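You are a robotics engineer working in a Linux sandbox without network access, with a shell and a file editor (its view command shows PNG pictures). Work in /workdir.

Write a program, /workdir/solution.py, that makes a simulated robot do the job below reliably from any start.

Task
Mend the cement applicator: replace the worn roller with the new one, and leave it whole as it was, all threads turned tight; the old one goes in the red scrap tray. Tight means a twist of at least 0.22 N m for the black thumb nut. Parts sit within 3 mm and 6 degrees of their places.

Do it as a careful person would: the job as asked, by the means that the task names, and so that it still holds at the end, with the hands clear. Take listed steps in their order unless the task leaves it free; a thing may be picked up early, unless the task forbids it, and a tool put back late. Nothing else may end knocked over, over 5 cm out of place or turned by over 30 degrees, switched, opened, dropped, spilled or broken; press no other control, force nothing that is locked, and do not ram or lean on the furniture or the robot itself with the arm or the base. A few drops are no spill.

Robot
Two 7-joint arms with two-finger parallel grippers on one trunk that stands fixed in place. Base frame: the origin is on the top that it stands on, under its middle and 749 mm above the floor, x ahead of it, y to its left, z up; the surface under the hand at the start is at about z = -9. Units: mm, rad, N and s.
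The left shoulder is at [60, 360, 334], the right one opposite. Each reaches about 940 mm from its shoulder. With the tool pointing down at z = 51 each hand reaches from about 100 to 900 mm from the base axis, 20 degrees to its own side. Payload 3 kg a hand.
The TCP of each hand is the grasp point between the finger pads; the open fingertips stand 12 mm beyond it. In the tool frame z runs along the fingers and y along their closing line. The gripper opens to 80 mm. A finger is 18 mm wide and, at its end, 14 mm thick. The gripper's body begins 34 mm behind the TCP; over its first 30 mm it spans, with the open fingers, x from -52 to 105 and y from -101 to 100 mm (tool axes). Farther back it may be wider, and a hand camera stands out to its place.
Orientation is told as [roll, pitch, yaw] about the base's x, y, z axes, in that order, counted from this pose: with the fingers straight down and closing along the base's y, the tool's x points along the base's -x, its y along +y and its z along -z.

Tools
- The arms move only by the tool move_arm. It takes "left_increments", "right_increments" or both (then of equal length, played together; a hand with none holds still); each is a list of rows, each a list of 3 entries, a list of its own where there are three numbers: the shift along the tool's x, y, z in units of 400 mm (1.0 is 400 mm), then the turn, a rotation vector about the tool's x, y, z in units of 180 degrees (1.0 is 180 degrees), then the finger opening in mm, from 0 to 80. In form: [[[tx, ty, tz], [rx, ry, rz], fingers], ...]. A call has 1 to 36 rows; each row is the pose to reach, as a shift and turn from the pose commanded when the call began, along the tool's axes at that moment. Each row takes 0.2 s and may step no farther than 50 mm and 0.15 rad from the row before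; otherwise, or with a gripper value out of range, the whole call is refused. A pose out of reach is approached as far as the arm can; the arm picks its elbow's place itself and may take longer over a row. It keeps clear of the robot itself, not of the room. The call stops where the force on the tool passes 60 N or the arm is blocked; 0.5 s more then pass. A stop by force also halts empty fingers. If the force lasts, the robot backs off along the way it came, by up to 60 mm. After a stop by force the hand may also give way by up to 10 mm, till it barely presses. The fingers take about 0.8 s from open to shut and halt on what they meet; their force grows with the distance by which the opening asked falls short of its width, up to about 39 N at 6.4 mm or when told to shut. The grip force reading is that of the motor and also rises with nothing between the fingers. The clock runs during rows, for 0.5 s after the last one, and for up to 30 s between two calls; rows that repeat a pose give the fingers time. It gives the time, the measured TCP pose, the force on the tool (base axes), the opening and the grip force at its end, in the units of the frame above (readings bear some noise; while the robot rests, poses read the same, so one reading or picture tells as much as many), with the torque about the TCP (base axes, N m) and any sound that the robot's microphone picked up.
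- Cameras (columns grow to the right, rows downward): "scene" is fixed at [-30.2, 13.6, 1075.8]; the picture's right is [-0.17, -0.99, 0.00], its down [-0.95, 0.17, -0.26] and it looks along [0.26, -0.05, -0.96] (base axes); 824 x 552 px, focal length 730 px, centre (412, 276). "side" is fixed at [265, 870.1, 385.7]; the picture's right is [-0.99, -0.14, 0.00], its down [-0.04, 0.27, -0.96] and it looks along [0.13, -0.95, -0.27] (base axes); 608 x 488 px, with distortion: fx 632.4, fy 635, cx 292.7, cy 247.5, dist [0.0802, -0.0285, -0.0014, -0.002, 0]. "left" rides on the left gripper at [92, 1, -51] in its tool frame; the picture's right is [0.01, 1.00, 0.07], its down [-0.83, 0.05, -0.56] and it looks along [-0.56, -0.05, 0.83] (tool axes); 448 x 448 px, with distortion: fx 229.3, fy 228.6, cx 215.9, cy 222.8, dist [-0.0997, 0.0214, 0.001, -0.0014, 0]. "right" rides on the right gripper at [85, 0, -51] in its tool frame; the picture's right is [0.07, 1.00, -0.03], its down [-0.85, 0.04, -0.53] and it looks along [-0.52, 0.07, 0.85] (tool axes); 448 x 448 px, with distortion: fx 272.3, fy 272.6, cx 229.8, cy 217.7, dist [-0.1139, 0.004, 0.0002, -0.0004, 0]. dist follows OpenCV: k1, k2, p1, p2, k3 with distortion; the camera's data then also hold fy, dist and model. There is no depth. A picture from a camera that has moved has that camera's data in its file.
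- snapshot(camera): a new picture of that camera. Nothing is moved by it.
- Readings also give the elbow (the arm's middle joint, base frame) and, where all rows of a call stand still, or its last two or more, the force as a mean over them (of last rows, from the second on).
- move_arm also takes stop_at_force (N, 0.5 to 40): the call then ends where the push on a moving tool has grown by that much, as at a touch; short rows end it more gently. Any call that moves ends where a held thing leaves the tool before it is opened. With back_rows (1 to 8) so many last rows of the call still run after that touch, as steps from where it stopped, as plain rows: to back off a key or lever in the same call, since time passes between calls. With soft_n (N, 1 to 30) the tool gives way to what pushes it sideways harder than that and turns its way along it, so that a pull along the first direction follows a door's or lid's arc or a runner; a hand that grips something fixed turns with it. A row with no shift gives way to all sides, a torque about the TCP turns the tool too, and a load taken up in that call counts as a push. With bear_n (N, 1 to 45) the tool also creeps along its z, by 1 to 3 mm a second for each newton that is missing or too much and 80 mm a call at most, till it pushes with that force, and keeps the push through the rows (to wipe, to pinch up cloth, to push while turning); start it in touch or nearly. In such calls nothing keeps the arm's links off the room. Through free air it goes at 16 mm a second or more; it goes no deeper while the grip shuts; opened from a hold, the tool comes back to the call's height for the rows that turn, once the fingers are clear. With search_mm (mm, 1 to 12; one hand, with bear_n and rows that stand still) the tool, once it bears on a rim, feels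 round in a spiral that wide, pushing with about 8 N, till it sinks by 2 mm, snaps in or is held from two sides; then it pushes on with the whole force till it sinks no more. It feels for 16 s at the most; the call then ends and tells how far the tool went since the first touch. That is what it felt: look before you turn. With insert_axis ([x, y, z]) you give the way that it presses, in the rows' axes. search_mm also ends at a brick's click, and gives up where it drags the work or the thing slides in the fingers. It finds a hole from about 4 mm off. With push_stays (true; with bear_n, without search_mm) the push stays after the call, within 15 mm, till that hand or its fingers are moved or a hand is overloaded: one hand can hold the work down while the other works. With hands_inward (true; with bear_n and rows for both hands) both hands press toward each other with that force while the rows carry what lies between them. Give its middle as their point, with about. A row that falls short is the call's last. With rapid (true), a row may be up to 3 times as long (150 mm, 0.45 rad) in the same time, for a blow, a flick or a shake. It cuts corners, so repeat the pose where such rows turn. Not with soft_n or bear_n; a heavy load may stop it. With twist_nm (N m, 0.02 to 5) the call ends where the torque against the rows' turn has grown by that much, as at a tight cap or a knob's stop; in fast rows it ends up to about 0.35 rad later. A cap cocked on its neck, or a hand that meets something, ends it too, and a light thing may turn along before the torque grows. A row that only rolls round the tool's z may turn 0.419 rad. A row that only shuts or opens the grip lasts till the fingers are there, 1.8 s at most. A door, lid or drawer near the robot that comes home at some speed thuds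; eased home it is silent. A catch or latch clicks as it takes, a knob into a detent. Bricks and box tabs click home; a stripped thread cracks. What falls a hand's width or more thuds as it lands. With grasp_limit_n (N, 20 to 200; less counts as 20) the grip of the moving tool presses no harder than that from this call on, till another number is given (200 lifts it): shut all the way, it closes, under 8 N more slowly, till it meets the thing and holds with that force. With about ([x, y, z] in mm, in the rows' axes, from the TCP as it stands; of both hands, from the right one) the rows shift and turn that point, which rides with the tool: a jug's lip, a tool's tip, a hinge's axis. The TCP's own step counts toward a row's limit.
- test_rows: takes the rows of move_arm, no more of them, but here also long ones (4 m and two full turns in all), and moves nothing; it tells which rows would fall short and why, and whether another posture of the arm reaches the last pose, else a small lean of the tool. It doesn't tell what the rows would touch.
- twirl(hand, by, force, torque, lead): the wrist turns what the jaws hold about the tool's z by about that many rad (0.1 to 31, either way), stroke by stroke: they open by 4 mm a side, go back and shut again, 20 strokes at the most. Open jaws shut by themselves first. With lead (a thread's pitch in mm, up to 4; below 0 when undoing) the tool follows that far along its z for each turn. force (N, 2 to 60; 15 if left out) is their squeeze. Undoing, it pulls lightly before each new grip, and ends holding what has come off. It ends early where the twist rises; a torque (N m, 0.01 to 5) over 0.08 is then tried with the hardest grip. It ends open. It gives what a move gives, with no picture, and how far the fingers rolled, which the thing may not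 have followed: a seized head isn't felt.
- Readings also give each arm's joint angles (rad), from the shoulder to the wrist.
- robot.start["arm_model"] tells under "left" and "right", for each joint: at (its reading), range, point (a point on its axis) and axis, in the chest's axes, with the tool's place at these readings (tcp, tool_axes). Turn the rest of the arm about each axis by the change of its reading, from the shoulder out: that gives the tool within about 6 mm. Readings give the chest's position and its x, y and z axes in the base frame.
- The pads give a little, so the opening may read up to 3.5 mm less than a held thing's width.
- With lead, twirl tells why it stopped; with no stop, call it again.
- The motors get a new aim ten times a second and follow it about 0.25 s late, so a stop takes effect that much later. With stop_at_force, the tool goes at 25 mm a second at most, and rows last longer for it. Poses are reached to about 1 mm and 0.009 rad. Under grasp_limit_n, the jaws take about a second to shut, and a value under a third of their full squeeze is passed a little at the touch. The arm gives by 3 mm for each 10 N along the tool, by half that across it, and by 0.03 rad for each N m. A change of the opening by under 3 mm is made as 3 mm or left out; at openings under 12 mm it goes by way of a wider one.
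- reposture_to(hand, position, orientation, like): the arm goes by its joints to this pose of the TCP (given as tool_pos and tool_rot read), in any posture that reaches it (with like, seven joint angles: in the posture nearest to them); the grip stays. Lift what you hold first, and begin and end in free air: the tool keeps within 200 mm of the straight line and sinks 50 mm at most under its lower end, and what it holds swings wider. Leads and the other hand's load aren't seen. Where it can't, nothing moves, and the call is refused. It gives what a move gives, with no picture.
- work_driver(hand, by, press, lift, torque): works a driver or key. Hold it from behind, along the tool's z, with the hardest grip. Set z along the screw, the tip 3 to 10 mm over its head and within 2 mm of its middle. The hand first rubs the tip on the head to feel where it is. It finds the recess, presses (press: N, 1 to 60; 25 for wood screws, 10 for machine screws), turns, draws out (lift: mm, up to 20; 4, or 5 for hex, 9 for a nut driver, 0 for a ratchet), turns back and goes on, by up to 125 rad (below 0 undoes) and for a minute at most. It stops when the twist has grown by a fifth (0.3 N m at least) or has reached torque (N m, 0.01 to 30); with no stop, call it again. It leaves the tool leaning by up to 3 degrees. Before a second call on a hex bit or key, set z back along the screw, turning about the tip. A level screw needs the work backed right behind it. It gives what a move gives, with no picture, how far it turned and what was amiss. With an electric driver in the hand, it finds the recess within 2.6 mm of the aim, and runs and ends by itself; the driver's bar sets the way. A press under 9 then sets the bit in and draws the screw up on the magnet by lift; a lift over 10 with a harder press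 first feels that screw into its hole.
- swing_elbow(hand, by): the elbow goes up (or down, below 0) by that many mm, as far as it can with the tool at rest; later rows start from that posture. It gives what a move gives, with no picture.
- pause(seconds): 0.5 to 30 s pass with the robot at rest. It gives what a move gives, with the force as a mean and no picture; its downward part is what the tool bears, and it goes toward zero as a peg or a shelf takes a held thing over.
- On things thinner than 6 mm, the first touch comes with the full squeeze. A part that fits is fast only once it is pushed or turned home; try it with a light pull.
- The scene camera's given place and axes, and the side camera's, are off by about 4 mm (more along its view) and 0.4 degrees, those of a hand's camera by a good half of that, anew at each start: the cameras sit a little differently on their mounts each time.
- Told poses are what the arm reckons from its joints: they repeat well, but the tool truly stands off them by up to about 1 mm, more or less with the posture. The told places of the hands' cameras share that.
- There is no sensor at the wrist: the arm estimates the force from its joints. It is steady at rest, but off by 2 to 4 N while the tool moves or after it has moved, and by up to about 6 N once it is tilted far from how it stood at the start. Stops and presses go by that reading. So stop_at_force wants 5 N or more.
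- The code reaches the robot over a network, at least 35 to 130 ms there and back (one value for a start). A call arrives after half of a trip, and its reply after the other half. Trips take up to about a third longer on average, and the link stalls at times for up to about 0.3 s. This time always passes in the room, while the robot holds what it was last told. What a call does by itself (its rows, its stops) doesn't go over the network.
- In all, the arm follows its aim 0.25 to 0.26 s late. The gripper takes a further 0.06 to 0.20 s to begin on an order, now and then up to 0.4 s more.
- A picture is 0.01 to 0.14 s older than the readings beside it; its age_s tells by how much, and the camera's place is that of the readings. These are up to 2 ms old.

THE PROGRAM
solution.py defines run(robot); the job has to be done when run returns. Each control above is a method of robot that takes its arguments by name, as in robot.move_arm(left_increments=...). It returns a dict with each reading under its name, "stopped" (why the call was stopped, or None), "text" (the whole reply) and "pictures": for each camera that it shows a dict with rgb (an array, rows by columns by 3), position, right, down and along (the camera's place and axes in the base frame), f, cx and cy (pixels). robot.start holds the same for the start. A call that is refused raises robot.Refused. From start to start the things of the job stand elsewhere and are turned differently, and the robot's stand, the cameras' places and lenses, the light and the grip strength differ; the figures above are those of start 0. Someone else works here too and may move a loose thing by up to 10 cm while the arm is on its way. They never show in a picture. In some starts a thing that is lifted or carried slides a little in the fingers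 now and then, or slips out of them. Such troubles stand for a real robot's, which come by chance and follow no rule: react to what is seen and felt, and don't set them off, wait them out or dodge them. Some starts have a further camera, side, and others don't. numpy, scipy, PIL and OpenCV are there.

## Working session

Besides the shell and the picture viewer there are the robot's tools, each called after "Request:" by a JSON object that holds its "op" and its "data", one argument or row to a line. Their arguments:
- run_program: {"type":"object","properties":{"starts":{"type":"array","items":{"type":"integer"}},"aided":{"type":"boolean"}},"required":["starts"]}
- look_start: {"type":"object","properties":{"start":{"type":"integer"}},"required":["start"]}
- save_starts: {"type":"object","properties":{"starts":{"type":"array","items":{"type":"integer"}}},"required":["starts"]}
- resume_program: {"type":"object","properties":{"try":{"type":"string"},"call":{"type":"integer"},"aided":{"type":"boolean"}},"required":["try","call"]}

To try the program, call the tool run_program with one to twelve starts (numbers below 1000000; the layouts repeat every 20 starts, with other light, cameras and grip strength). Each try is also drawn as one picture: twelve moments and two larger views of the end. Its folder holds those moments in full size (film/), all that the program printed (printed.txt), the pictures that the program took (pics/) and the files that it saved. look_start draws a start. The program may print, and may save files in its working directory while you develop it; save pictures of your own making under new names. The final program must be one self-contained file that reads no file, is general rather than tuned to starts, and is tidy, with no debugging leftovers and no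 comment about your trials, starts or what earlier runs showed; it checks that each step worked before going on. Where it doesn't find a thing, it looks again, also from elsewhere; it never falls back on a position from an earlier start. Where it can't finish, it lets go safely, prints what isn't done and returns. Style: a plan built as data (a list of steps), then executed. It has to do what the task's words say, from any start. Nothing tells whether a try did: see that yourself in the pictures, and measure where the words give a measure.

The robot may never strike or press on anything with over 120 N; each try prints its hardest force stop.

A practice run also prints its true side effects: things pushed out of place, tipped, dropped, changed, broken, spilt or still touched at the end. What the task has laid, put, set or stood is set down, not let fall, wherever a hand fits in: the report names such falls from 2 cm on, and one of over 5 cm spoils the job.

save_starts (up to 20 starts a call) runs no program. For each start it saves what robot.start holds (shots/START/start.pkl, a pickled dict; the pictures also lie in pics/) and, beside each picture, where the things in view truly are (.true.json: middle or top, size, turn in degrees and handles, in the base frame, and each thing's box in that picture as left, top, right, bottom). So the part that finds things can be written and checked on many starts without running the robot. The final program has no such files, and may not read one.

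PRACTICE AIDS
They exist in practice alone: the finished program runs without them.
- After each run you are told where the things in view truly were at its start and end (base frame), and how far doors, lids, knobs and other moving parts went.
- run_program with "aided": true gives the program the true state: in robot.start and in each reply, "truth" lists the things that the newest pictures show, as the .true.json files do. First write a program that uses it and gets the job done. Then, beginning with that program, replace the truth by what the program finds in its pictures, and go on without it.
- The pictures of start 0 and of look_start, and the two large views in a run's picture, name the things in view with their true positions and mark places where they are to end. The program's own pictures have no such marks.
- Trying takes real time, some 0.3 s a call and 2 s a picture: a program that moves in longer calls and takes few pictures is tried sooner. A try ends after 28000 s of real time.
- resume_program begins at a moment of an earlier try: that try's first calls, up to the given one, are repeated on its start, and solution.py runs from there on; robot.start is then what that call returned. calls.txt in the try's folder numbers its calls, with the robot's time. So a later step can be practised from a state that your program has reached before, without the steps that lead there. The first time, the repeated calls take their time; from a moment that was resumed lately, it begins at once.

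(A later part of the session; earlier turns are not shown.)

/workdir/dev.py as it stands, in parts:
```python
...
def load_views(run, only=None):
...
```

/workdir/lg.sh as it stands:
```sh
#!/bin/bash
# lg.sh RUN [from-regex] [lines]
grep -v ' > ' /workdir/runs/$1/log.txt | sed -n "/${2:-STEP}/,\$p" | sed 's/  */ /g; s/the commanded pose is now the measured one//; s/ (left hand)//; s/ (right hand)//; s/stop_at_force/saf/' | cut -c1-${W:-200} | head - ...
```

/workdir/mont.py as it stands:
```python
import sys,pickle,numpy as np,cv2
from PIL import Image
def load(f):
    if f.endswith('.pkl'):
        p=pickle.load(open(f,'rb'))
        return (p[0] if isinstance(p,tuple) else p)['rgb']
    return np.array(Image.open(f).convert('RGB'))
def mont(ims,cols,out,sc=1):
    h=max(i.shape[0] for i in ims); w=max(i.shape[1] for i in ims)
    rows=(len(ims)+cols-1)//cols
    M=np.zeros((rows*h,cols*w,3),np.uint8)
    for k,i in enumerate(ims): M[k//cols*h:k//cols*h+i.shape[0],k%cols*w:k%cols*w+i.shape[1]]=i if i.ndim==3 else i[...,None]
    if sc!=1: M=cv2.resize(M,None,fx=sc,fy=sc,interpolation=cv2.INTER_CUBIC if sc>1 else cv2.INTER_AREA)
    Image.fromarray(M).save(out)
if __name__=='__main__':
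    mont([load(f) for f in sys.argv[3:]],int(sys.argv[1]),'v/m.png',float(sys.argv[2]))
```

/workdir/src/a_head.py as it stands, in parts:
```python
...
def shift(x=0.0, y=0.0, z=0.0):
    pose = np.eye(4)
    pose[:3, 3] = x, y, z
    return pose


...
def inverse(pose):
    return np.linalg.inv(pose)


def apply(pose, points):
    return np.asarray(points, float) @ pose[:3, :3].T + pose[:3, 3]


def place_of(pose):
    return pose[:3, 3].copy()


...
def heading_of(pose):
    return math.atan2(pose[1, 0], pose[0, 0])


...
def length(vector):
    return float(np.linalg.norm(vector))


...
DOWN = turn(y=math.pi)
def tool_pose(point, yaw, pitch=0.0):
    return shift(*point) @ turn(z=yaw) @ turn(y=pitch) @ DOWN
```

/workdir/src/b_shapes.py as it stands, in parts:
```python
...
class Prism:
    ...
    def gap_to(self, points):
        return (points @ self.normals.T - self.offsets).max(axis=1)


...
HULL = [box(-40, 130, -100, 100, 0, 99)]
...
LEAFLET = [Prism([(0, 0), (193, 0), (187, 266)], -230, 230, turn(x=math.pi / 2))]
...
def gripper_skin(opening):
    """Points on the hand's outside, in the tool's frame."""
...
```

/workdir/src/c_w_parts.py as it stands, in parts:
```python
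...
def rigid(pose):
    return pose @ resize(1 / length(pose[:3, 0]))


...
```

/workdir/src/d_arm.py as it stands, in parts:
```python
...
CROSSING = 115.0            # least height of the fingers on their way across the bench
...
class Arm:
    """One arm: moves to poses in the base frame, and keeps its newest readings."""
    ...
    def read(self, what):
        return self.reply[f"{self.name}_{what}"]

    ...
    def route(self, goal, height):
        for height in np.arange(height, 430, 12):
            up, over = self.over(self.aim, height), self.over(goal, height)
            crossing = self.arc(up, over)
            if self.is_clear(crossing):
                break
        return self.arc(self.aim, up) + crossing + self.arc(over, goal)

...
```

Request:
{"op": "run_program", "data": {
  "starts": [26,27,32,34,35,36,39,21,29,33,30,38],
  "aided": true
}}

```text
start 26: the program ran to its end; ended at 1566 s after 733 calls; force stops 0; side effects: none; picture: runs/019_start26/film.png
truly, at the start (base frame, mm): new roller middle [204.0, 196.0, 14.0], turned -82.0 degrees; bearing cap middle [339.0, 3.0, 61.0], turned -85.0 degrees; bearing cap middle [351.0, -136.0, 61.0], turned -85.0 degrees; black thumb nut middle [361.0, 5.0, 76.0], turned -85.0 degrees; black thumb nut middle [374.0, -134.0, 76.0], turned -85.0 degrees; worn roller middle [345.0, -66.0, 48.0], turned -85.0 degrees; applicator scrap top [396.0, -347.0, -3.0], turned -90.0 degrees; applicator leaflet middle [677.0, -92.0, 134.0], turned -81.0 degrees; sealed thinner tin middle [761.0, -470.0, 60.0], turned 7.0 degrees; red scrap tray middle [396.0, -347.0, 12.0], turned -90.0 degrees; roller rest middle [334.0, 246.0, 10.0], turned -102.0 degrees
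truly, at the end (base frame, mm): new roller middle [345.0, -66.0, 48.0], turned -85.0 degrees; bearing cap middle [339.0, 3.0, 61.0], turned -85.0 degrees; bearing cap middle [351.0, -136.0, 61.0], turned -85.0 degrees; black thumb nut middle [361.0, 5.0, 76.0], turned -87.0 degrees; black thumb nut middle [374.0, -134.0, 76.0], turned -79.0 degrees; worn roller middle [394.0, -349.0, 18.0], turned -90.0 degrees; applicator scrap top [397.0, -347.0, -3.0], turned -90.0 degrees; red scrap tray middle [397.0, -347.0, 12.0], turned -90.0 degrees
The applicator is mended, and the worn roller is in the scrap tray.

start 27: the program ran to its end; ended at 1303 s after 603 calls; force stops 0; side effects: none; picture: runs/019_start27/film.png
truly, at the start (base frame, mm): new roller middle [505.0, 276.0, 20.0], turned 120.0 degrees; bearing cap middle [326.0, 140.0, 69.0], turned -93.0 degrees; bearing cap middle [320.0, -5.0, 69.0], turned -93.0 degrees; black thumb nut middle [350.0, 139.0, 86.0], turned 103.0 degrees; black thumb nut middle [343.0, -6.0, 84.0], turned -93.0 degrees; worn roller middle [323.0, 68.0, 55.0], turned -93.0 degrees; applicator scrap top [336.0, -213.0, 3.0], turned -97.0 degrees; roller rest middle [408.0, 357.0, 15.0], turned -98.0 degrees; applicator leaflet middle [684.0, 84.0, 122.0], turned -89.0 degrees; red scrap tray middle [336.0, -213.0, 20.0], turned -97.0 degrees
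truly, at the end (base frame, mm): new roller middle [323.0, 68.0, 55.0], turned 87.0 degrees; bearing cap middle [327.0, 140.0, 69.0], turned -93.0 degrees; bearing cap middle [320.0, -5.0, 68.0], turned -92.0 degrees; black thumb nut middle [350.0, 139.0, 84.0], turned 133.0 degrees; black thumb nut middle [343.0, -6.0, 84.0], turned 37.0 degrees; worn roller middle [341.0, -212.0, 24.0], turned -97.0 degrees; applicator scrap top [337.0, -213.0, 3.0], turned -97.0 degrees; sealed thinner tin middle [622.0, -506.0, 60.0], turned 71.0 degrees; roller rest middle [408.0, 357.0, 15.0], turned -98.0 degrees
The applicator is mended, and the worn roller is in the scrap tray.

start 32: the program ran to its end; ended at 1259 s after 603 calls; force stops 0; side effects: none; picture: runs/019_start32/film.png
truly, at the start (base frame, mm): new roller middle [488.0, 311.0, 20.0], turned 160.0 degrees; bearing cap middle [299.0, 92.0, 71.0], turned -89.0 degrees; bearing cap middle [301.0, -61.0, 71.0], turned -89.0 degrees; black thumb nut middle [324.0, 93.0, 89.0], turned -2.0 degrees; black thumb nut middle [326.0, -60.0, 89.0], turned -141.0 degrees; worn roller middle [300.0, 16.0, 56.0], turned -89.0 degrees; applicator scrap top [341.0, -252.0, 1.0], turned -85.0 degrees; applicator leaflet middle [550.0, -49.0, 129.0], turned -95.0 degrees; roller rest middle [369.0, 259.0, 20.0], turned -73.0 degrees; sealed thinner tin middle [604.0, -471.0, 62.0], turned -28.0 degrees; red scrap tray middle [341.0, -252.0, 18.0], turned -85.0 degrees
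truly, at the end (base frame, mm): new roller middle [301.0, 16.0, 56.0], turned 91.0 degrees; bearing cap middle [299.0, 93.0, 71.0], turned -89.0 degrees; bearing cap middle [302.0, -60.0, 71.0], turned -89.0 degrees; black thumb nut middle [324.0, 93.0, 88.0], turned 31.0 degrees; black thumb nut middle [326.0, -60.0, 88.0], turned 141.0 degrees; worn roller middle [336.0, -253.0, 23.0], turned -85.0 degrees; applicator scrap top [342.0, -252.0, 1.0], turned -85.0 degrees; sealed thinner tin middle [604.0, -471.0, 62.0], turned -28.0 degrees
The applicator is mended, and the worn roller is in the scrap tray.

start 34: the program ran to its end; ended at 1573 s after 726 calls; force stops 0; side effects: none; picture: runs/019_start34/film.png
truly, at the start (base frame, mm): new roller middle [246.0, 198.0, 18.0], turned -180.0 degrees; bearing cap middle [335.0, 37.0, 67.0], turned -96.0 degrees; bearing cap middle [319.0, -110.0, 67.0], turned -96.0 degrees; black thumb nut middle [359.0, 34.0, 84.0], turned -96.0 degrees; black thumb nut middle [343.0, -113.0, 85.0], turned 29.0 degrees; worn roller middle [327.0, -37.0, 54.0], turned -96.0 degrees; applicator scrap top [313.0, -299.0, 0.0], turned -85.0 degrees; applicator leaflet middle [628.0, 48.0, 125.0], turned -78.0 degrees; roller rest middle [379.0, 200.0, 13.0], turned -71.0 degrees; red scrap tray middle [313.0, -299.0, 15.0], turned -85.0 degrees; sealed thinner tin middle [639.0, -507.0, 57.0], turned 58.0 degrees
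truly, at the end (base frame, mm): new roller middle [327.0, -37.0, 53.0], turned 84.0 degrees; bearing cap middle [336.0, 36.0, 67.0], turned -97.0 degrees; bearing cap middle [319.0, -111.0, 67.0], turned -96.0 degrees; black thumb nut middle [359.0, 34.0, 84.0], turned 3.0 degrees; black thumb nut middle [343.0, -113.0, 84.0], turned -63.0 degrees; worn roller middle [319.0, -299.0, 21.0], turned -85.0 degrees; applicator scrap top [313.0, -299.0, 0.0], turned -85.0 degrees; sealed thinner tin middle [639.0, -507.0, 57.0], turned 58.0 degrees
The applicator is mended, and the worn roller is in the scrap tray.

start 35: the program ran to its end; ended at 1504 s after 710 calls; force stops 0; side effects: none; picture: runs/019_start35/film.png
truly, at the start (base frame, mm): new roller middle [404.0, 169.0, 14.0], turned -3.0 degrees; bearing cap middle [309.0, 101.0, 68.0], turned -93.0 degrees; bearing cap middle [301.0, -59.0, 68.0], turned -93.0 degrees; black thumb nut middle [335.0, 100.0, 86.0], turned -93.0 degrees; black thumb nut middle [326.0, -60.0, 87.0], turned -30.0 degrees; worn roller middle [305.0, 21.0, 53.0], turned -93.0 degrees; applicator scrap top [327.0, -242.0, -4.0], turned -103.0 degrees; applicator leaflet middle [672.0, -93.0, 131.0], turned -92.0 degrees; roller rest middle [371.0, 289.0, 10.0], turned -93.0 degrees; red scrap tray middle [327.0, -242.0, 12.0], turned -103.0 degrees; sealed thinner tin middle [691.0, -470.0, 59.0], turned 50.0 degrees
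truly, at the end (base frame, mm): new roller middle [305.0, 21.0, 53.0], turned -93.0 degrees; bearing cap middle [309.0, 101.0, 68.0], turned -93.0 degrees; bearing cap middle [301.0, -59.0, 68.0], turned -92.0 degrees; black thumb nut middle [335.0, 100.0, 86.0], turned -82.0 degrees; black thumb nut middle [326.0, -60.0, 86.0], turned 128.0 degrees; worn roller middle [332.0, -242.0, 19.0], turned -103.0 degrees; applicator scrap top [327.0, -242.0, -4.0], turned -103.0 degrees
scrap worn roller: the right arm was stopped: stopped in row 1 (right hand): the arm was blocked (arm near the robot's body); the commanded pose is now the measured one
The applicator is mended, and the worn roller is in the scrap tray.

start 36: the program ran to its end; ended at 1533 s after 690 calls; force stops 0; side effects: none; picture: runs/019_start36/film.png
truly, at the start (base frame, mm): new roller middle [170.0, 167.0, 22.0], turned -78.0 degrees; bearing cap middle [298.0, 165.0, 73.0], turned -86.0 degrees; bearing cap middle [310.0, 11.0, 73.0], turned -86.0 degrees; black thumb nut middle [323.0, 167.0, 92.0], turned 57.0 degrees; black thumb nut middle [334.0, 13.0, 90.0], turned -86.0 degrees; worn roller middle [304.0, 88.0, 59.0], turned -86.0 degrees; applicator scrap top [368.0, -182.0, 3.0], turned -99.0 degrees; applicator leaflet middle [669.0, -1.0, 129.0], turned -84.0 degrees; roller rest middle [355.0, 332.0, 22.0], turned -79.0 degrees; red scrap tray middle [368.0, -182.0, 18.0], turned -99.0 degrees
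truly, at the end (base frame, mm): new roller middle [303.0, 89.0, 59.0], turned -86.0 degrees; bearing cap middle [298.0, 166.0, 73.0], turned -86.0 degrees; bearing cap middle [310.0, 12.0, 73.0], turned -86.0 degrees; black thumb nut middle [323.0, 167.0, 90.0], turned -77.0 degrees; black thumb nut middle [334.0, 13.0, 90.0], turned 33.0 degrees; worn roller middle [364.0, -182.0, 25.0], turned -99.0 degrees; applicator scrap top [368.0, -182.0, 3.0], turned -99.0 degrees; roller rest middle [355.0, 332.0, 22.0], turned -79.0 degrees
The applicator is mended, and the worn roller is in the scrap tray.

start 39: the program ran to its end; ended at 1432 s after 664 calls; force stops 0; side effects: none; picture: runs/019_start39/film.png
truly, at the start (base frame, mm): new roller middle [246.0, 192.0, 22.0], turned 91.0 degrees; bearing cap middle [307.0, 9.0, 74.0], turned -88.0 degrees; bearing cap middle [312.0, -148.0, 74.0], turned -88.0 degrees; black thumb nut middle [332.0, 9.0, 93.0], turned -64.0 degrees; black thumb nut middle [337.0, -147.0, 92.0], turned 89.0 degrees; worn roller middle [310.0, -70.0, 60.0], turned -88.0 degrees; applicator scrap top [340.0, -330.0, 3.0], turned -80.0 degrees; applicator leaflet middle [628.0, 6.0, 122.0], turned -101.0 degrees; red scrap tray middle [340.0, -330.0, 19.0], turned -80.0 degrees; roller rest middle [392.0, 174.0, 17.0], turned -79.0 degrees; sealed thinner tin middle [684.0, -625.0, 66.0], turned 53.0 degrees
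truly, at the end (base frame, mm): new roller middle [309.0, -71.0, 59.0], turned 92.0 degrees; bearing cap middle [307.0, 8.0, 74.0], turned -88.0 degrees; bearing cap middle [312.0, -147.0, 74.0], turned -88.0 degrees; black thumb nut middle [332.0, 9.0, 91.0], turned -94.0 degrees; black thumb nut middle [337.0, -147.0, 91.0], turned 20.0 degrees; worn roller middle [338.0, -330.0, 26.0], turned -80.0 degrees; applicator scrap top [340.0, -331.0, 3.0], turned -80.0 degrees; red scrap tray middle [340.0, -331.0, 19.0], turned -80.0 degrees; sealed thinner tin middle [684.0, -625.0, 66.0], turned 53.0 degrees
The applicator is mended, and the worn roller is in the scrap tray.

start 21: the program ran to its end; ended at 1482 s after 764 calls; force stops 0; side effects: none; picture: runs/019_start21/film.png
truly, at the start (base frame, mm): new roller middle [220.0, 269.0, 14.0], turned -116.0 degrees; bearing cap middle [295.0, 127.0, 65.0], turned -88.0 degrees; bearing cap middle [301.0, -26.0, 65.0], turned -88.0 degrees; black thumb nut middle [319.0, 128.0, 84.0], turned 143.0 degrees; black thumb nut middle [325.0, -25.0, 82.0], turned -88.0 degrees; worn roller middle [298.0, 50.0, 50.0], turned -88.0 degrees; applicator scrap top [305.0, -232.0, -5.0], turned -84.0 degrees; applicator leaflet middle [615.0, 121.0, 119.0], turned -73.0 degrees; roller rest middle [385.0, 342.0, 9.0], turned -94.0 degrees; red scrap tray middle [305.0, -232.0, 12.0], turned -84.0 degrees; sealed thinner tin middle [733.0, -456.0, 60.0], turned 68.0 degrees
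truly, at the end (base frame, mm): new roller middle [298.0, 50.0, 50.0], turned -88.0 degrees; bearing cap middle [295.0, 126.0, 65.0], turned -88.0 degrees; bearing cap middle [301.0, -26.0, 65.0], turned -88.0 degrees; black thumb nut middle [319.0, 128.0, 82.0], turned -14.0 degrees; black thumb nut middle [325.0, -25.0, 82.0], turned -60.0 degrees; worn roller middle [302.0, -232.0, 17.0], turned -84.0 degrees; applicator scrap top [305.0, -232.0, -5.0], turned -84.0 degrees; roller rest middle [385.0, 342.0, 9.0], turned -94.0 degrees
seat new roller: the new roller is not where it was
The applicator is mended, and the worn roller is in the scrap tray.

start 29: the program ran to its end; ended at 1531 s after 701 calls; force stops 0; side effects: none; picture: runs/019_start29/film.png
truly, at the start (base frame, mm): new roller middle [407.0, 263.0, 26.0], turned -69.0 degrees; bearing cap middle [268.0, 115.0, 70.0], turned -96.0 degrees; bearing cap middle [252.0, -32.0, 70.0], turned -96.0 degrees; black thumb nut middle [291.0, 112.0, 88.0], turned -67.0 degrees; black thumb nut middle [276.0, -35.0, 86.0], turned -96.0 degrees; worn roller middle [260.0, 41.0, 56.0], turned -96.0 degrees; applicator scrap top [254.0, -244.0, 3.0], turned -100.0 degrees; applicator leaflet middle [613.0, 109.0, 139.0], turned -95.0 degrees; sealed thinner tin middle [543.0, -525.0, 67.0], turned -48.0 degrees; roller rest middle [407.0, 306.0, 15.0], turned -116.0 degrees
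truly, at the end (base frame, mm): new roller middle [260.0, 41.0, 56.0], turned -96.0 degrees; bearing cap middle [267.0, 115.0, 70.0], turned -95.0 degrees; bearing cap middle [253.0, -33.0, 70.0], turned -96.0 degrees; black thumb nut middle [291.0, 112.0, 86.0], turned -83.0 degrees; black thumb nut middle [276.0, -35.0, 86.0], turned -98.0 degrees; worn roller middle [250.0, -243.0, 24.0], turned -100.0 degrees; applicator scrap top [254.0, -244.0, 3.0], turned -100.0 degrees; sealed thinner tin middle [543.0, -525.0, 67.0], turned -48.0 degrees
take off left cap: no way to put the left cap down is clear and in reach
The applicator is mended, and the worn roller is in the scrap tray.

start 33: the program ran to its end; ended at 1863 s after 853 calls; force stops 1, the hardest at 60 N; side effects: none; picture: runs/019_start33/film.png
truly, at the start (base frame, mm): new roller middle [278.0, 323.0, 14.0], turned -25.0 degrees; bearing cap middle [313.0, 79.0, 61.0], turned -87.0 degrees; bearing cap middle [321.0, -60.0, 61.0], turned -87.0 degrees; black thumb nut middle [335.0, 80.0, 76.0], turned -87.0 degrees; black thumb nut middle [343.0, -59.0, 77.0], turned 25.0 degrees; worn roller middle [317.0, 9.0, 48.0], turned -87.0 degrees; applicator scrap top [342.0, -246.0, -2.0], turned -94.0 degrees; applicator leaflet middle [690.0, -86.0, 134.0], turned -85.0 degrees; roller rest middle [377.0, 277.0, 10.0], turned -108.0 degrees; sealed thinner tin middle [741.0, -474.0, 58.0], turned 7.0 degrees; red scrap tray middle [342.0, -246.0, 13.0], turned -94.0 degrees
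truly, at the end (base frame, mm): new roller middle [318.0, 9.0, 47.0], turned -87.0 degrees; bearing cap middle [314.0, 79.0, 61.0], turned 93.0 degrees; bearing cap middle [321.0, -60.0, 61.0], turned 93.0 degrees; black thumb nut middle [335.0, 80.0, 76.0], turned 91.0 degrees; black thumb nut middle [343.0, -59.0, 76.0], turned 58.0 degrees; worn roller middle [339.0, -246.0, 18.0], turned -95.0 degrees; applicator scrap top [343.0, -246.0, -2.0], turned -94.0 degrees
take off left cap: the left cap slipped out of the fingers
seat left cap: the left cap is not where it was
The applicator is mended, and the worn roller is in the scrap tray.

start 30: the program ran to its end; ended at 1687 s after 1027 calls; force stops 1, the hardest at 60 N; side effects: none; picture: runs/019_start30/film.png
truly, at the start (base frame, mm): new roller middle [95.0, 184.0, 19.0], turned 22.0 degrees; bearing cap middle [274.0, 89.0, 70.0], turned -95.0 degrees; bearing cap middle [261.0, -62.0, 70.0], turned -95.0 degrees; black thumb nut middle [298.0, 87.0, 87.0], turned 18.0 degrees; black thumb nut middle [285.0, -64.0, 86.0], turned -95.0 degrees; worn roller middle [268.0, 14.0, 55.0], turned -95.0 degrees; applicator scrap top [275.0, -271.0, 0.0], turned -101.0 degrees; applicator leaflet middle [545.0, -6.0, 140.0], turned -100.0 degrees; sealed thinner tin middle [645.0, -520.0, 61.0], turned 21.0 degrees; roller rest middle [272.0, 297.0, 19.0], turned -55.0 degrees
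truly, at the end (base frame, mm): new roller middle [268.0, 13.0, 55.0], turned 85.0 degrees; bearing cap middle [274.0, 90.0, 70.0], turned -95.0 degrees; bearing cap middle [262.0, -62.0, 70.0], turned -95.0 degrees; black thumb nut middle [298.0, 87.0, 86.0], turned -13.0 degrees; black thumb nut middle [285.0, -64.0, 86.0], turned 95.0 degrees; worn roller middle [279.0, -272.0, 22.0], turned -102.0 degrees; applicator scrap top [275.0, -271.0, 0.0], turned -101.0 degrees; sealed thinner tin middle [645.0, -520.0, 61.0], turned 21.0 degrees; roller rest middle [272.0, 297.0, 19.0], turned -55.0 degrees
seat new roller: the right arm was stopped: stopped in row 24 (right hand): the force on the tool passed its limit at 60 N (the readings are from after the stop); the commanded pose is now the measured one
The applicator is mended, and the worn roller is in the scrap tray.

start 38: the program ran to its end; ended at 1576 s after 701 calls; force stops 1, the hardest at 61 N; side effects: none; picture: runs/019_start38/film.png
truly, at the start (base frame, mm): new roller middle [273.0, 258.0, 25.0], turned -142.0 degrees; bearing cap middle [330.0, 92.0, 69.0], turned -90.0 degrees; bearing cap middle [331.0, -56.0, 69.0], turned -90.0 degrees; black thumb nut middle [354.0, 92.0, 86.0], turned -72.0 degrees; black thumb nut middle [354.0, -56.0, 86.0], turned -83.0 degrees; worn roller middle [331.0, 18.0, 55.0], turned -90.0 degrees; applicator scrap top [340.0, -243.0, 2.0], turned -75.0 degrees; applicator leaflet middle [593.0, 138.0, 132.0], turned -73.0 degrees; red scrap tray middle [340.0, -243.0, 19.0], turned -75.0 degrees; roller rest middle [283.0, 251.0, 14.0], turned -27.0 degrees; sealed thinner tin middle [702.0, -428.0, 65.0], turned -12.0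 degrees
truly, at the end (base frame, mm): new roller middle [331.0, 18.0, 55.0], turned 90.0 degrees; bearing cap middle [330.0, 91.0, 69.0], turned -90.0 degrees; bearing cap middle [331.0, -56.0, 69.0], turned -90.0 degrees; black thumb nut middle [354.0, 92.0, 85.0], turned 66.0 degrees; black thumb nut middle [354.0, -56.0, 85.0], turned 92.0 degrees; worn roller middle [347.0, -240.0, 23.0], turned -75.0 degrees; applicator scrap top [340.0, -243.0, 2.0], turned -75.0 degrees
The applicator is mended, and the worn roller is in the scrap tray.
```

```bash
cd /workdir; for s in 35 30 33 38; do echo "== $s"; grep -v ' > ' runs/019_start$s/log.txt | grep -B6 -A3 "passed\|was blocked" | sed 's/  */ /g; s/; the commanded pose is now the measured one//; s/(the readings are from after the stop)//; s/out of reach, approached as far as the arm can//; s/marks.*//' | cut -c1-220 | head -24; done
```

```text
== 35
 732.1 c335 v91 < bring_over [ 327.06 -241.05 18.72] y77.0 zx-0.0 zy-0.0 
 732.1 c336 v92 < tray_is_below True 
 741.7 c338 v92 # move_arm {'stop_at_force': 6.0} stopped in row 18 (right hand): touch [327.4, -240.9, 23.3] [0.1, -2.0, -6.0] 46.5 j [ 2.37 -2.33 0.2 ]
 741.7 c338 v92 < lower 0.37 F[0.1, -2.0, -6.0] [ 327.4 -240.9 23.3] y-103.5 zx-0.0 zy-0.1
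 745.0 c340 v92 # move_arm {} right hand : row 3 (row 3: the arm would meet the robot's body; short by 9.0 mm and 0.0 rad) [327.2, -241.0, 42.6] [-0.1, -1.2, -1.2] 58.3 j [ 2.29 -2.23 0.06]
 745.8 c341 v92 # move_arm {} right hand : row 1 (row 1: the arm would meet the robot's body; short by 14.0 mm and 0.0 rad) [327.2, -240.9, 42.6] [-0.2, -1.2, -1.1] 58.3 j [ 2.29 -2.23 0.07]
 747.6 c342 v92 # move_arm {} stopped in row 1 (right hand): the arm was blocked (arm near the robot's body) [327.4, -239.5, 48.3] [0.6, -1.7, -0.7] 58.3 j [ 2.79 -2.63 -0.19]
 749.0 c343 v92 ! release Trouble("the right arm was stopped: stopped in row 1 (right hand): the arm was blocked (arm near the robot's body)")
 749.9 c344 v92 # move_arm {'stop_at_force': 25} right hand : row 2 (row 2: the arm would meet the robot's body; short by 5.0 mm and 0.0 rad) [327.1, -239.3, 52.5] [-0.7, 0.1, -1.5] 58.3 j [ 2.73 -2.57 -0.27]
 750.7 c345 v92 # move_arm {'stop_at_force': 25} right hand : row 1 (row 1: the arm would meet the robot's body; short by 16.0 mm and 0.0 rad) [327.2, -239.3, 52.5] [-0.5, 0.1, -1.3] 58.3 j [ 2.73 -2.57 -0.27]
 751.5 c346 v92 # move_arm {'stop_at_force': 25} right hand : row 1 (row 1: the arm would meet the robot's body; short by 15.0 mm and 0.0 rad) [327.1, -239.3, 52.5] [-0.4, -0.3, -1.4] 58.3 j [ 2.73 -2.57 -0.27]
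== 30
 765.9 c338 v95 # move_arm {} head pan, tilt: [-0.269, 1.122] [193.2, 69.9, 219.7] [-0.7, -1.5, 0.2] 79.8 j [ 0.28 0.86 -0.2 ]
 777.9 c340 v96 # move_arm {} head pan, tilt: [-0.269, 1.122] [331.1, 620.1, 328.7] [1.1, -1.2, -1.2] 79.8 j [-0.58 -0.18 -0.68]
 777.9 c460 v96 < best_pose . tests 128
 777.9 c460 v96 ways [[-111.0, -45.0, 0.0], [-19.0, -14.0, 0.0], [-24.0, -3.0, 0.0], [24.0, 3.0, 0.0]]
 777.9 c485 v96 < best_pose . tests 153
 777.9 c497 v96 < best_pose (right,[ 96.98 181.1 55.43] y-60.0 zx-17.2 zy0.0) tests 165
 812.1 c498 v96 # move_arm {} head pan, tilt: [-0.269, 1.122] | stopped in row 24 (right hand): the force on the tool passed its limit at 60 N  [481.3, -205.9, 235.6] [-0.1, -1.1, -1.5] 0.0 j [-0.09 0.43 -0.93]
 813.6 c499 v96 # move_arm {} head pan, tilt: [-0.269, 1.122] [481.1, -206.1, 235.9] [-0.2, -1.3, -1.5] 0.0 j [-0.09 0.43 -0.94]
 813.6 c499 v96 ! draw_out Trouble('the right arm was stopped: stopped in row 24 (right hand): the force on the tool passed its limit at 60 N ')
 813.6 c499 v96 ! pick Trouble('the right arm was stopped: stopped in row 24 (right hand): the force on the tool passed its limit at 60 N ')
 813.6 c499 v96 ! fetch Trouble('the right arm was stopped: stopped in row 24 (right hand): the force on the tool passed its limit at 60 N ')
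 815.0 c500 v96 # move_arm {} head pan, tilt: [-0.269, 1.122] [481.0, -206.1, 235.9] [-0.2, -1.1, -1.6] 15.0 j [-0.09 0.43 -0.94]
 820.1 c501 v96 # move_arm {} head pan, tilt: [-0.269, 1.122] [328.4, -619.4, 330.6] [1.2, 0.9, -1.5] 15.0 j [-0.72 -0.05 -0.74]
 823.5 c502 v96 # move_arm {} head pan, tilt: [-0.269, 1.122] [439.8, 380.2, 399.7] [0.3, -0.9, -0.4] 79.8 j [-0.32 0.26 -0.08]
== 33
 1299.1 c595 v192 < pick right 
 1299.1 c595 v192 < fetch right 
 1299.1 c596 v192 < best_pose (right,[292.66 -61.29 67.75] y3.3 zx0.2 zy-0.0) tests 22
 1309.8 c599 v193 < measure_in_hand True [-28.58 0.18 -7.34] y0.4 zx0.5 zy-0.0 w22.0 
 1312.8 c603 v194 < measure_in_hand True [-28.27 0.01 -7.18] y0.3 zx0.6 zy-0.0 w22.0 
 1312.8 c603 v194 < bring_over [321.17 -59.66 61. ] y-176.6 zx-0.0 zy-0.0 
 1317.7 c604 v194 # move_arm {'stop_at_force': 6.0} stopped in row 22 (right hand): the force on the tool passed its limit at 60 N  [292.7, -61.7, 68.4] [-0.2, -0.6, -0.6] 22.0 j [ 0.37 0.46 -2.01]
 1317.7 c604 v194 < lower 0.50 F[-0.2, -0.6, -0.6] [292.7 -61.7 68.4] y2.7 zx0.3 zy0.1
 1321.2 c607 v195 < check_seat . (0.00,0.00) 
 1321.2 c607 v195 STEP screw on right nut cpu 139
== 38
 474.8 c204 v59 < go_to_nut 7.04 [354.33 -55.71 91.97] y0.1 zx0.0 zy0.0 t0 
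 482.8 c206 v59 # move_arm {'stop_at_force': 11} stopped in row 4 (right hand): touch [354.2, -55.8, 99.4] [0.0, 0.8, 1.2] 28.5 j [-0.26 0.97 -2.5 ]
 490.8 c211 v60 < go_to_nut 8.02 [354.33 -55.71 92.94] y0.1 zx0.0 zy0.0 t0 
 502.8 c215 v61 < measure_in_hand True [-0.25 -0.11 -6.69] y-0.0 zx-0.5 zy-0.0 w26.9 
 502.8 c216 v61 < best_pose (right,[172.5 -59.78 13.81] y-120.0 zx-0.5 zy-0.0) tests 2
 512.2 c218 v62 < measure_in_hand True [ 0.29 -0.28 -6.79] y-0.0 zx-0.3 zy-0.0 w26.9 
 518.3 c219 v62 # move_arm {'stop_at_force': 6.0} stopped in row 27 (right hand): the force on the tool passed its limit at 61 N  [172.0, -60.3, 13.5] [-0.9, 0.2, 1.5] 26.9 j [-0.62 2.22 -0.95]
 518.3 c219 v62 < lower -0.42 F[-0.9, 0.2, 1.5] [172. -60.3 13.5] y-119.8 zx-0.4 zy0.2
 522.0 c222 v63 < confirm . [171.97 -60.17 7.11] y61.0 zx0.0 zy-0.0 t0 
 522.0 c222 v63 STEP take off right cap cpu 28
```

```bash
cd /workdir; grep -n "^ *49[6-9]\b\|^ *500\b" runs/019_start30/calls.txt | cut -c1-200; ls runs/019_start30 runs/019_start30/film | head -30 | tr '\n' ' '; echo; grep "map_the_bench" runs/019_start30/log.txt | cut -c1-150; for d in runs/019_start* runs/016_start*; do echo -n "$d "; grep -A2 "< tray_is_below" $d/log.txt | grep "#" | head -1 | sed 's/.*row [0-9]* //' | cut -c1-120; echo; done | grep hand; grep -c "out of reach" runs/019_start*/log.txt | sed 's/runs.019_//; s/.log.txt//' | tr '\n' ' '; grep -c reposture runs/019_start*/log.txt | sed 's/runs.019_//; s/.log.txt//' | tr '\n' ' '
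```

```text
496:496 805.7 s test_rows
497:497 805.8 s test_rows
498:498 812.1 s move_arm
499:499 813.6 s move_arm
500:500 815.0 s move_arm
runs/019_start30: calls.txt film film.png log.txt pics printed.txt reach.txt solution.py states.txt views.pkl  runs/019_start30/film: 00_0s.png 01_52s.png 02_95s.png 03_168s.png 04_253s.png 05_399s.png 06_558s.png 07_820s.png 08_968s.png 09_1193s.png 10_1397s.png 11_1687s.png 
   46.4 c20 v9 > map_the_bench 
   80.0 c37 v17 < map_the_bench . [439.2   -4.29  -3.55] y-10.0 zx0.0 zy0.0 418
runs/019_start21 (left hand): touch [305.5, -230.1, 21.5] [-0.8, 0.1, -1.6] 43.9 j [ 0.83  0.36 -0.  ]
runs/019_start26 (right hand): touch [397.9, -349.4, 22.4] [0.9, 1.0, -2.7] 40.0 j [ 0.15 -0.04 -1.75]
runs/019_start27 (right hand): touch [336.8, -212.1, 28.4] [0.5, 0.9, -1.9] 41.7 j [ 0.37 -0.01 -0.61]
runs/019_start29 (left hand): touch [254.7, -242.0, 28.1] [-0.7, -1.3, -0.8] 42.6 j [ 0.66  0.62 -0.02]
runs/019_start32 (right hand): touch [341.5, -253.3, 28.0] [-5.2, 0.5, 9.6] 43.9 j [ 0.36  0.1  -1.59]
runs/019_start33 (right hand): touch [343.4, -245.5, 21.9] [-0.5, -0.3, -0.6] 39.6 j [ 0.36  0.02 -1.12]
runs/019_start34 (left hand): touch [314.2, -297.5, 25.2] [-2.3, 0.0, -4.2] 42.6 j [ 1.    0.24 -0.14]
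runs/019_start35 (right hand): touch [327.4, -240.9, 23.3] [0.1, -2.0, -6.0] 46.5 j [ 2.37 -2.33  0.2 ]
runs/019_start36 (right hand): touch [368.4, -182.5, 29.6] [2.6, 0.4, -3.0] 44.5 j [ 0.47  0.03 -0.81]
runs/019_start38 (right hand): touch [339.9, -241.4, 27.2] [0.1, 0.4, -0.6] 42.5 j [ 0.61  0.02 -2.09]
runs/019_start39 (left hand): touch [341.5, -327.7, 29.8] [-0.1, 1.4, -3.6] 45.1 j [ 0.98  0.29 -0.05]
runs/016_start1 (left hand): touch [305.5, -231.2, 21.0] [0.9, -0.7, -1.9] 43.7 j [ 1.18  0.   -0.28]
runs/016_start11 (left hand): touch [309.2, -214.8, 28.0] [-1.1, -0.3, 1.2] 41.6 j [ 0.74  0.43 -0.26]
runs/016_start13 (right hand): touch [343.1, -245.4, 21.3] [0.1, 0.5, -2.3] 40.0 j [ 0.38 -0.1  -0.83]
runs/016_start17 (left hand): touch [273.2, -247.8, 27.7] [2.4, 0.4, -4.8] 44.6 j [ 0.85  0.4  -0.24]
runs/016_start18 (right hand): touch [341.0, -244.7, 26.8] [0.9, 1.6, -2.7] 42.3 j [ 0.37  0.05 -1.55]
runs/016_start2 (left hand): touch [308.5, -280.7, 23.1] [0.1, 1.2, -2.5] 41.9 j [ 0.81  0.46 -0.02]
runs/016_start8 (left hand): touch [320.7, -327.8, 25.9] [-1.4, 0.7, 1.0] 41.9 j [ 1.05  0.21 -0.5 ]
start21:9 start26:0 start27:0 start29:0 start30:11 start32:0 start33:0 start34:0 start35:5 start36:0 start38:0 start39:0 start21:2 start26:2 start27:2 start29:2 start30:3 start32:2 start33:5 start34:2 start35:2 start36:3 start38:2 start39:2 
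```

```bash
cd /workdir && W=210 ./lg.sh 019_start30 "STEP seat new roller" 400 | sed 's/head pan, tilt: \[[^]]*\]//; s/out of reach, approached as far as the arm can//' | grep -v "# move_arm {} *\[" | sed -n '1,/STEP seat left/p' | cut -c1-190 | head -40; sed 's/^[0-9]* //' runs/019_start30/reach.txt | grep -o "the arm [a-z' ]*\|joint [0-9] at its end" | sort | uniq -c
```

```text
 748.0 c330 v93 STEP seat new roller cpu 40
 760.2 c332 v93 # move_arm {} left hand : row 29 (row 29: the arm would meet the robot's body; short by 16.0 mm and 0.035 rad) |  [94
 761.0 c333 v93 # move_arm {} left hand : row 1 (row 1: the arm would meet the robot's body; short by 20.0 mm and 0.035 rad) |  [94.8
 761.9 c334 v93 # move_arm {} left hand : row 1 (row 1: the arm would meet the robot's body; short by 23.0 mm and 0.052 rad) |  [94.8
 777.9 c460 v96 < best_pose . tests 128
 777.9 c460 v96 ways [[-111.0, -45.0, 0.0], [-19.0, -14.0, 0.0], [-24.0, -3.0, 0.0], [24.0, 3.0, 0.0]]
 777.9 c485 v96 < best_pose . tests 153
 777.9 c497 v96 < best_pose (right,[ 96.98 181.1 55.43] y-60.0 zx-17.2 zy0.0) tests 165
 812.1 c498 v96 # move_arm {}  | stopped in row 24: the force on the tool passed its limit at 60 N (the readings are from after the stop);  [481.3, -205.9, 235.6] [-0.1, -1.1, -1.
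 813.6 c499 v96 ! draw_out Trouble('the right arm was stopped: stopped in row 24: the force on the tool passed its limit at 60 N (the readings are from after the stop); ')
 813.6 c499 v96 ! pick Trouble('the right arm was stopped: stopped in row 24: the force on the tool passed its limit at 60 N (the readings are from after the stop); ')
 813.6 c499 v96 ! fetch Trouble('the right arm was stopped: stopped in row 24: the force on the tool passed its limit at 60 N (the readings are from after the stop); ')
 830.0 c507 v99 places [[112.0, 186.0, 31.0], [70.0, 174.0, 25.0], [154.0, 198.0, 37.0], [442.0, -126.0, 37.0]]
 834.6 c508 v99 # move_arm {} left hand : row 17 (row 17: the arm would meet the robot's body; short by 3.0 mm and 0.017 rad) |  [86.
 835.5 c509 v99 # move_arm {} left hand : row 1 (row 1: the arm would meet the robot's body; short by 14.0 mm and 0.052 rad) |  [86.9
 839.9 c514 v102 < examine . [ 95.23 184.23 19.34] y-158.0 zx-0.0 zy-0.0 t0 marks n65 max0.91 last0.9 TRUE [95.0, 184.0, 19.0] y22.0 t0 err [0.23 0.23 0.34]
 839.9 c514 v102 < search . 
 862.8 c635 v102 < best_pose . tests 285
 862.8 c635 v102 ways [[-58.0, -43.0, -0.0], [-119.0, -48.0, -0.0], [-24.0, -3.0, 0.0], [24.0, 3.0, 0.0]]
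 862.8 c652 v102 < best_pose (right,[112.52 188.19 55.48] y-30.0 zx-17.2 zy0.0) tests 302
 902.9 c655 v102 # move_arm {'saf': 6.0}  [111.7, 188.4, 63.4] [-1.2, -1.1, -0.8] 0.0 j [ 0.8 0.59 -1.26]
 905.4 c656 v102 # move_arm {'saf': 6.0}  | stopped in row 9: touch [111.5, 189.4, 55.1] [-0.9, 0.1, 0.8] 0.0 j [ 0.82 0.58 -1.26]
 910.4 c657 v102 # move_arm {'bear_n': 7, 'insert_axis': [0.2955202066613396, -0.0, 0.9553364891256058], 'saf': 20}  [56.6, 146.0, 49.4] [4.4, 0.8, 4.4] 0.0 j [ 0.78 0.65 -0.99]
 913.1 c658 v102 # move_arm {'saf': 25}  [54.1, 145.2, 97.1] [-0.5, -0.6, -1.5] 0.0 j [ 0.61 0.84 -1.03]
 913.1 c658 v102 < draw_out True 
 933.8 c666 v105 places [[94.0, 180.0, 25.0], [52.0, 162.0, 25.0], [136.0, 192.0, 37.0], [442.0, -126.0, 37.0]]
 938.3 c667 v105 # move_arm {} left hand : row 16 (row 16: the arm would meet the robot's body; short by 7.0 mm and 0.035 rad) |  [73
 939.2 c668 v105 # move_arm {} left hand : row 1 (row 1: the arm would meet the robot's body; short by 22.0 mm and 0.087 rad) |  [74.
 940.0 c669 v105 # move_arm {} left hand : row 1 (row 1: the arm would meet the robot's body; short by 23.0 mm and 0.105 rad) |  [74.
 944.2 c674 v108 < examine . [ 76.08 176.61 19.34] y22.2 zx0.0 zy-0.0 t0 marks n63 max0.91 last0.9 TRUE [76.0, 177.0, 18.0] y22.0 t11 err [ 0.08 -0.39 1.34]
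 944.2 c674 v108 < search . 
 968.0 c695 v108 < best_pose (right,[ 62.11 170.27 23.3 ] y-157.8 zx-0.0 zy8.6) tests 322
 984.7 c701 v110 # reposture_to {'hand': 'right'}  [416.7, -137.7, 419.5] [-2.0, -1.0, 1.2] 80.0 j [ 0.46 0.08 -0.03]
 988.6 c703 v111 < choose_spots . [[385.0, -490.0], [160.0, -25.0], [160.0, 15.0], [387.5, -307.5]]
 995.3 c704 v111 # move_arm {} right hand : row 16 (row 16: the arm would meet the robot's body; short by 14.0 mm and 0.017 rad) |  [
 998.7 c706 v112 < confirm . [ 76.49 175.94 19.31] y22.2 zx-0.0 zy-0.0 t0 marks n1 max0.69 last0.69 TRUE [76.0, 177.0, 18.0] y22.0 t11 err [ 0.49 -1.06 1.31]
 1006.0 c710 v112 # move_arm {'saf': 6.0}  [62.8, 169.3, 25.0] [-0.9, -0.6, -0.4] 58.0 j [1.06 0.39 1.64]
 1009.2 c714 v113 < confirm . [ 76.42 176.1 19.25] y22.3 zx0.0 zy-0.0 t0 marks n1 max0.61 last0.61 TRUE [76.0, 177.0, 18.0] y22.0 t11 err [ 0.42 -0.9 1.25]
 1014.2 c716 v113 # move_arm {'saf': 35}  [64.7, 164.3, 62.7] [-1.7, -1.6, -6.1] 43.8 j [0.96 0.5 1.57]
 1014.2 c717 v114 < measure_in_hand True [16.65 0. -4.83] y0.0 zx-0.2 zy-0.0 w43.8 marks n1 max0.83 last0.83 TRUE [79.0, 171.0, 58.0] y22.0 t11 err [ 0.86 0.2 -0.13]
     36 the arm reaches the last pose
    185 the arm would meet the other arm
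    126 the arm would meet the robot's body
```

```bash
cd /workdir && cat > t_r.py <<'E'
from dev import *
run='019_start30'
st=pickle.loads(bytes.fromhex(open(f'runs/{run}/states.txt').read().split('\n')[10].split()[-1]))
A=Arm.__new__(Arm); A.name='right'; A.side=-1; A.shoulder=np.array([60,-360.]); A.holding=None
A.obstacles=[(HULL,st['frame']),(LEAFLET,st['foot'])]
A.aim=tool_pose((330,-620,330),0)
tool=tool_pose((96.98,181.1,55.43),math.radians(120),-0.3)
print(heading_of(tool)*57.3, math.degrees(math.asin(tool[2,0])))
P=A.route(tool@shift(z=-70),CROSSING); print(len(P))
for k,p in enumerate(P[12:30],13):
    pts=apply(p,gripper_skin(80)); g=LEAFLET[0].gap_to(apply(inverse(st['foot']),pts)); print(k,place_of(p),round(heading_of(p@DOWN)*57.3),round(g.min()),gripper_skin(80)[g.argmin()].round(),apply(inverse(st['foot']),pts[g.argmin()]).round())
V=load_views(run,[10,11,12,93,97,98,99])
for n in V: print(n,[(t['centre'],t['yaw'],t['size']) for t in V[n].d['truth'] if 'leaflet' in t['name']])
E
python3 t_r.py
```

```text
-60.004419683565054 -17.188733853924703
46
13 [ 432.4  -508.2   297.04] 21 168 [-30. 102. -34.] [  53. -398.  338.]
14 [ 444.9  -485.97  291.73] 24 146 [-30. 102. -34.] [  55. -375.  333.]
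15 [ 456.63 -461.45  286.13] 28 135 [-30.  85. -34.] [  67. -365.  328.]
16 [ 467.22 -434.71  280.27] 31 124 [-30.  74. -34.] [  74. -347.  322.]
17 [ 476.3  -405.86  274.17] 35 109 [-30.  52. -34.] [  89. -335.  316.]
18 [ 483.51 -375.09  267.87] 39 84 [-52.  15. -48.] [ 128. -314.  326.]
19 [ 488.53 -342.64  261.41] 43 70 [-52.  -5. -48.] [ 140. -292.  320.]
20 [ 491.05 -308.81  254.8 ] 47 56 [-30. -26. -34.] [ 140. -285.  297.]
21 [ 490.86 -273.95  248.09] 51 35 [-30. -58. -34.] [ 162. -264.  291.]
22 [ 487.77 -238.44  241.31] 56 13 [ -30. -102.  -34.] [ 193. -243.  284.]
23 [ 481.69 -202.7   234.5 ] 60 11 [ -30. -102.  -34.] [ 182. -201.  278.]
24 [ 472.61 -167.17  227.69] 64 19 [ -30. -102.  -34.] [ 167. -160.  271.]
25 [ 460.58 -132.27  220.91] 69 30 [ -30. -102.  -34.] [ 149. -120.  265.]
26 [445.75 -98.43 214.2 ] 73 44 [  25. -102.  -34.] [ 121. -136.  248.]
27 [428.35 -66.03 207.59] 77 56 [  25. -102.  -34.] [ 101. -100.  241.]
28 [408.66 -35.4  201.13] 81 71 [  25. -102.  -34.] [ 78. -66. 234.]
29 [387.05  -6.84 194.83] 85 87 [  25. -102.  -34.] [ 54. -35. 228.]
30 [363.9   19.44 188.73] 89 105 [  25. -102.  -34.] [ 28.  -6. 221.]
10 [([545.0, -6.0, 140.0], -100.0, [454.0, 208.0, 287.0])]
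11 [([545.0, -6.0, 140.0], -100.0, [454.0, 208.0, 287.0])]
12 [([545.0, -6.0, 140.0], -100.0, [454.0, 208.0, 287.0])]
93 [([545.0, -6.0, 140.0], -100.0, [454.0, 208.0, 287.0])]
97 []
98 [([548.0, 0.0, 140.0], -99.0, [454.0, 208.0, 287.0])]
99 [([548.0, 0.0, 140.0], -99.0, [454.0, 208.0, 287.0])]
```

View /workdir/runs/019_start30/film/07_820s.png

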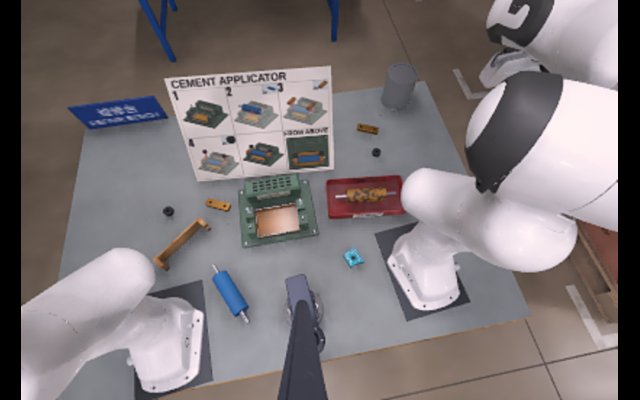

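```bash
cd /workdir && cat > t_r.py <<'E'
from dev import *
import os
for run in sorted(os.path.basename(p) for p in glob.glob('runs/019_start*')+glob.glob('runs/015_start[0345]')+glob.glob('runs/016_start[28]')+glob.glob('runs/016_start1[17]')):
    st=pickle.loads(bytes.fromhex(open(f'runs/{run}/states.txt').read().split('\n')[5].split()[-1]))
    V=load_views(run,[10,11,12]); t=[t for v in V.values() for t in v.d['truth'] if 'leaflet' in t['name']][0]
    f=st['foot']; s=length(f[:3,0]); print(run,round(420*s),round(266*s),t['size'],apply(inverse(rigid(f)),t['centre']).round(),round(heading_of(f)*57.3-90-t['yaw'],1))
E
python3 t_r.py
```

```text
015_start0 385 244 [389.0, 178.0, 246.0] [ 84.  -4. 123.] 2.0
015_start3 394 250 [396.0, 182.0, 250.0] [ 89.   3. 125.] -0.6
015_start4 414 262 [416.0, 191.0, 263.0] [ 94.  -4. 132.] 0.1
015_start5 409 259 [415.0, 190.0, 262.0] [ 91.  -8. 131.] 2.1
016_start11 442 280 [441.0, 202.0, 279.0] [101.   1. 140.] -0.3
016_start17 425 269 [425.0, 195.0, 269.0] [ 97.   5. 135.] -0.7
016_start2 416 264 [415.0, 190.0, 262.0] [ 95.   6. 131.] -0.5
016_start8 424 268 [421.0, 193.0, 266.0] [ 96.   3. 132.] -0.0
019_start21 405 257 [404.0, 185.0, 255.0] [ 92.  -3. 129.] -0.2
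019_start26 444 281 [444.0, 204.0, 281.0] [ 99.   7. 140.] 0.1
019_start27 388 246 [388.0, 178.0, 245.0] [ 88.  -5. 124.] 0.6
019_start29 430 272 [444.0, 204.0, 281.0] [101. -14. 140.] 0.2
019_start30 418 265 [454.0, 208.0, 287.0] [104.  17. 144.] 0.0
019_start32 386 245 [418.0, 192.0, 264.0] [ 96. -15. 132.] -0.8
019_start33 444 281 [444.0, 203.0, 280.0] [101.   3. 140.] 0.4
019_start34 409 259 [409.0, 187.0, 258.0] [ 92.  -2. 129.] -0.2
019_start35 444 281 [444.0, 203.0, 280.0] [ 99.   4. 139.] -0.4
019_start36 400 253 [412.0, 189.0, 260.0] [ 94.  -9. 130.] 0.3
019_start38 425 269 [424.0, 194.0, 268.0] [ 96.  -3. 134.] 0.3
019_start39 387 245 [390.0, 179.0, 246.0] [ 85.  -4. 123.] 2.0
```

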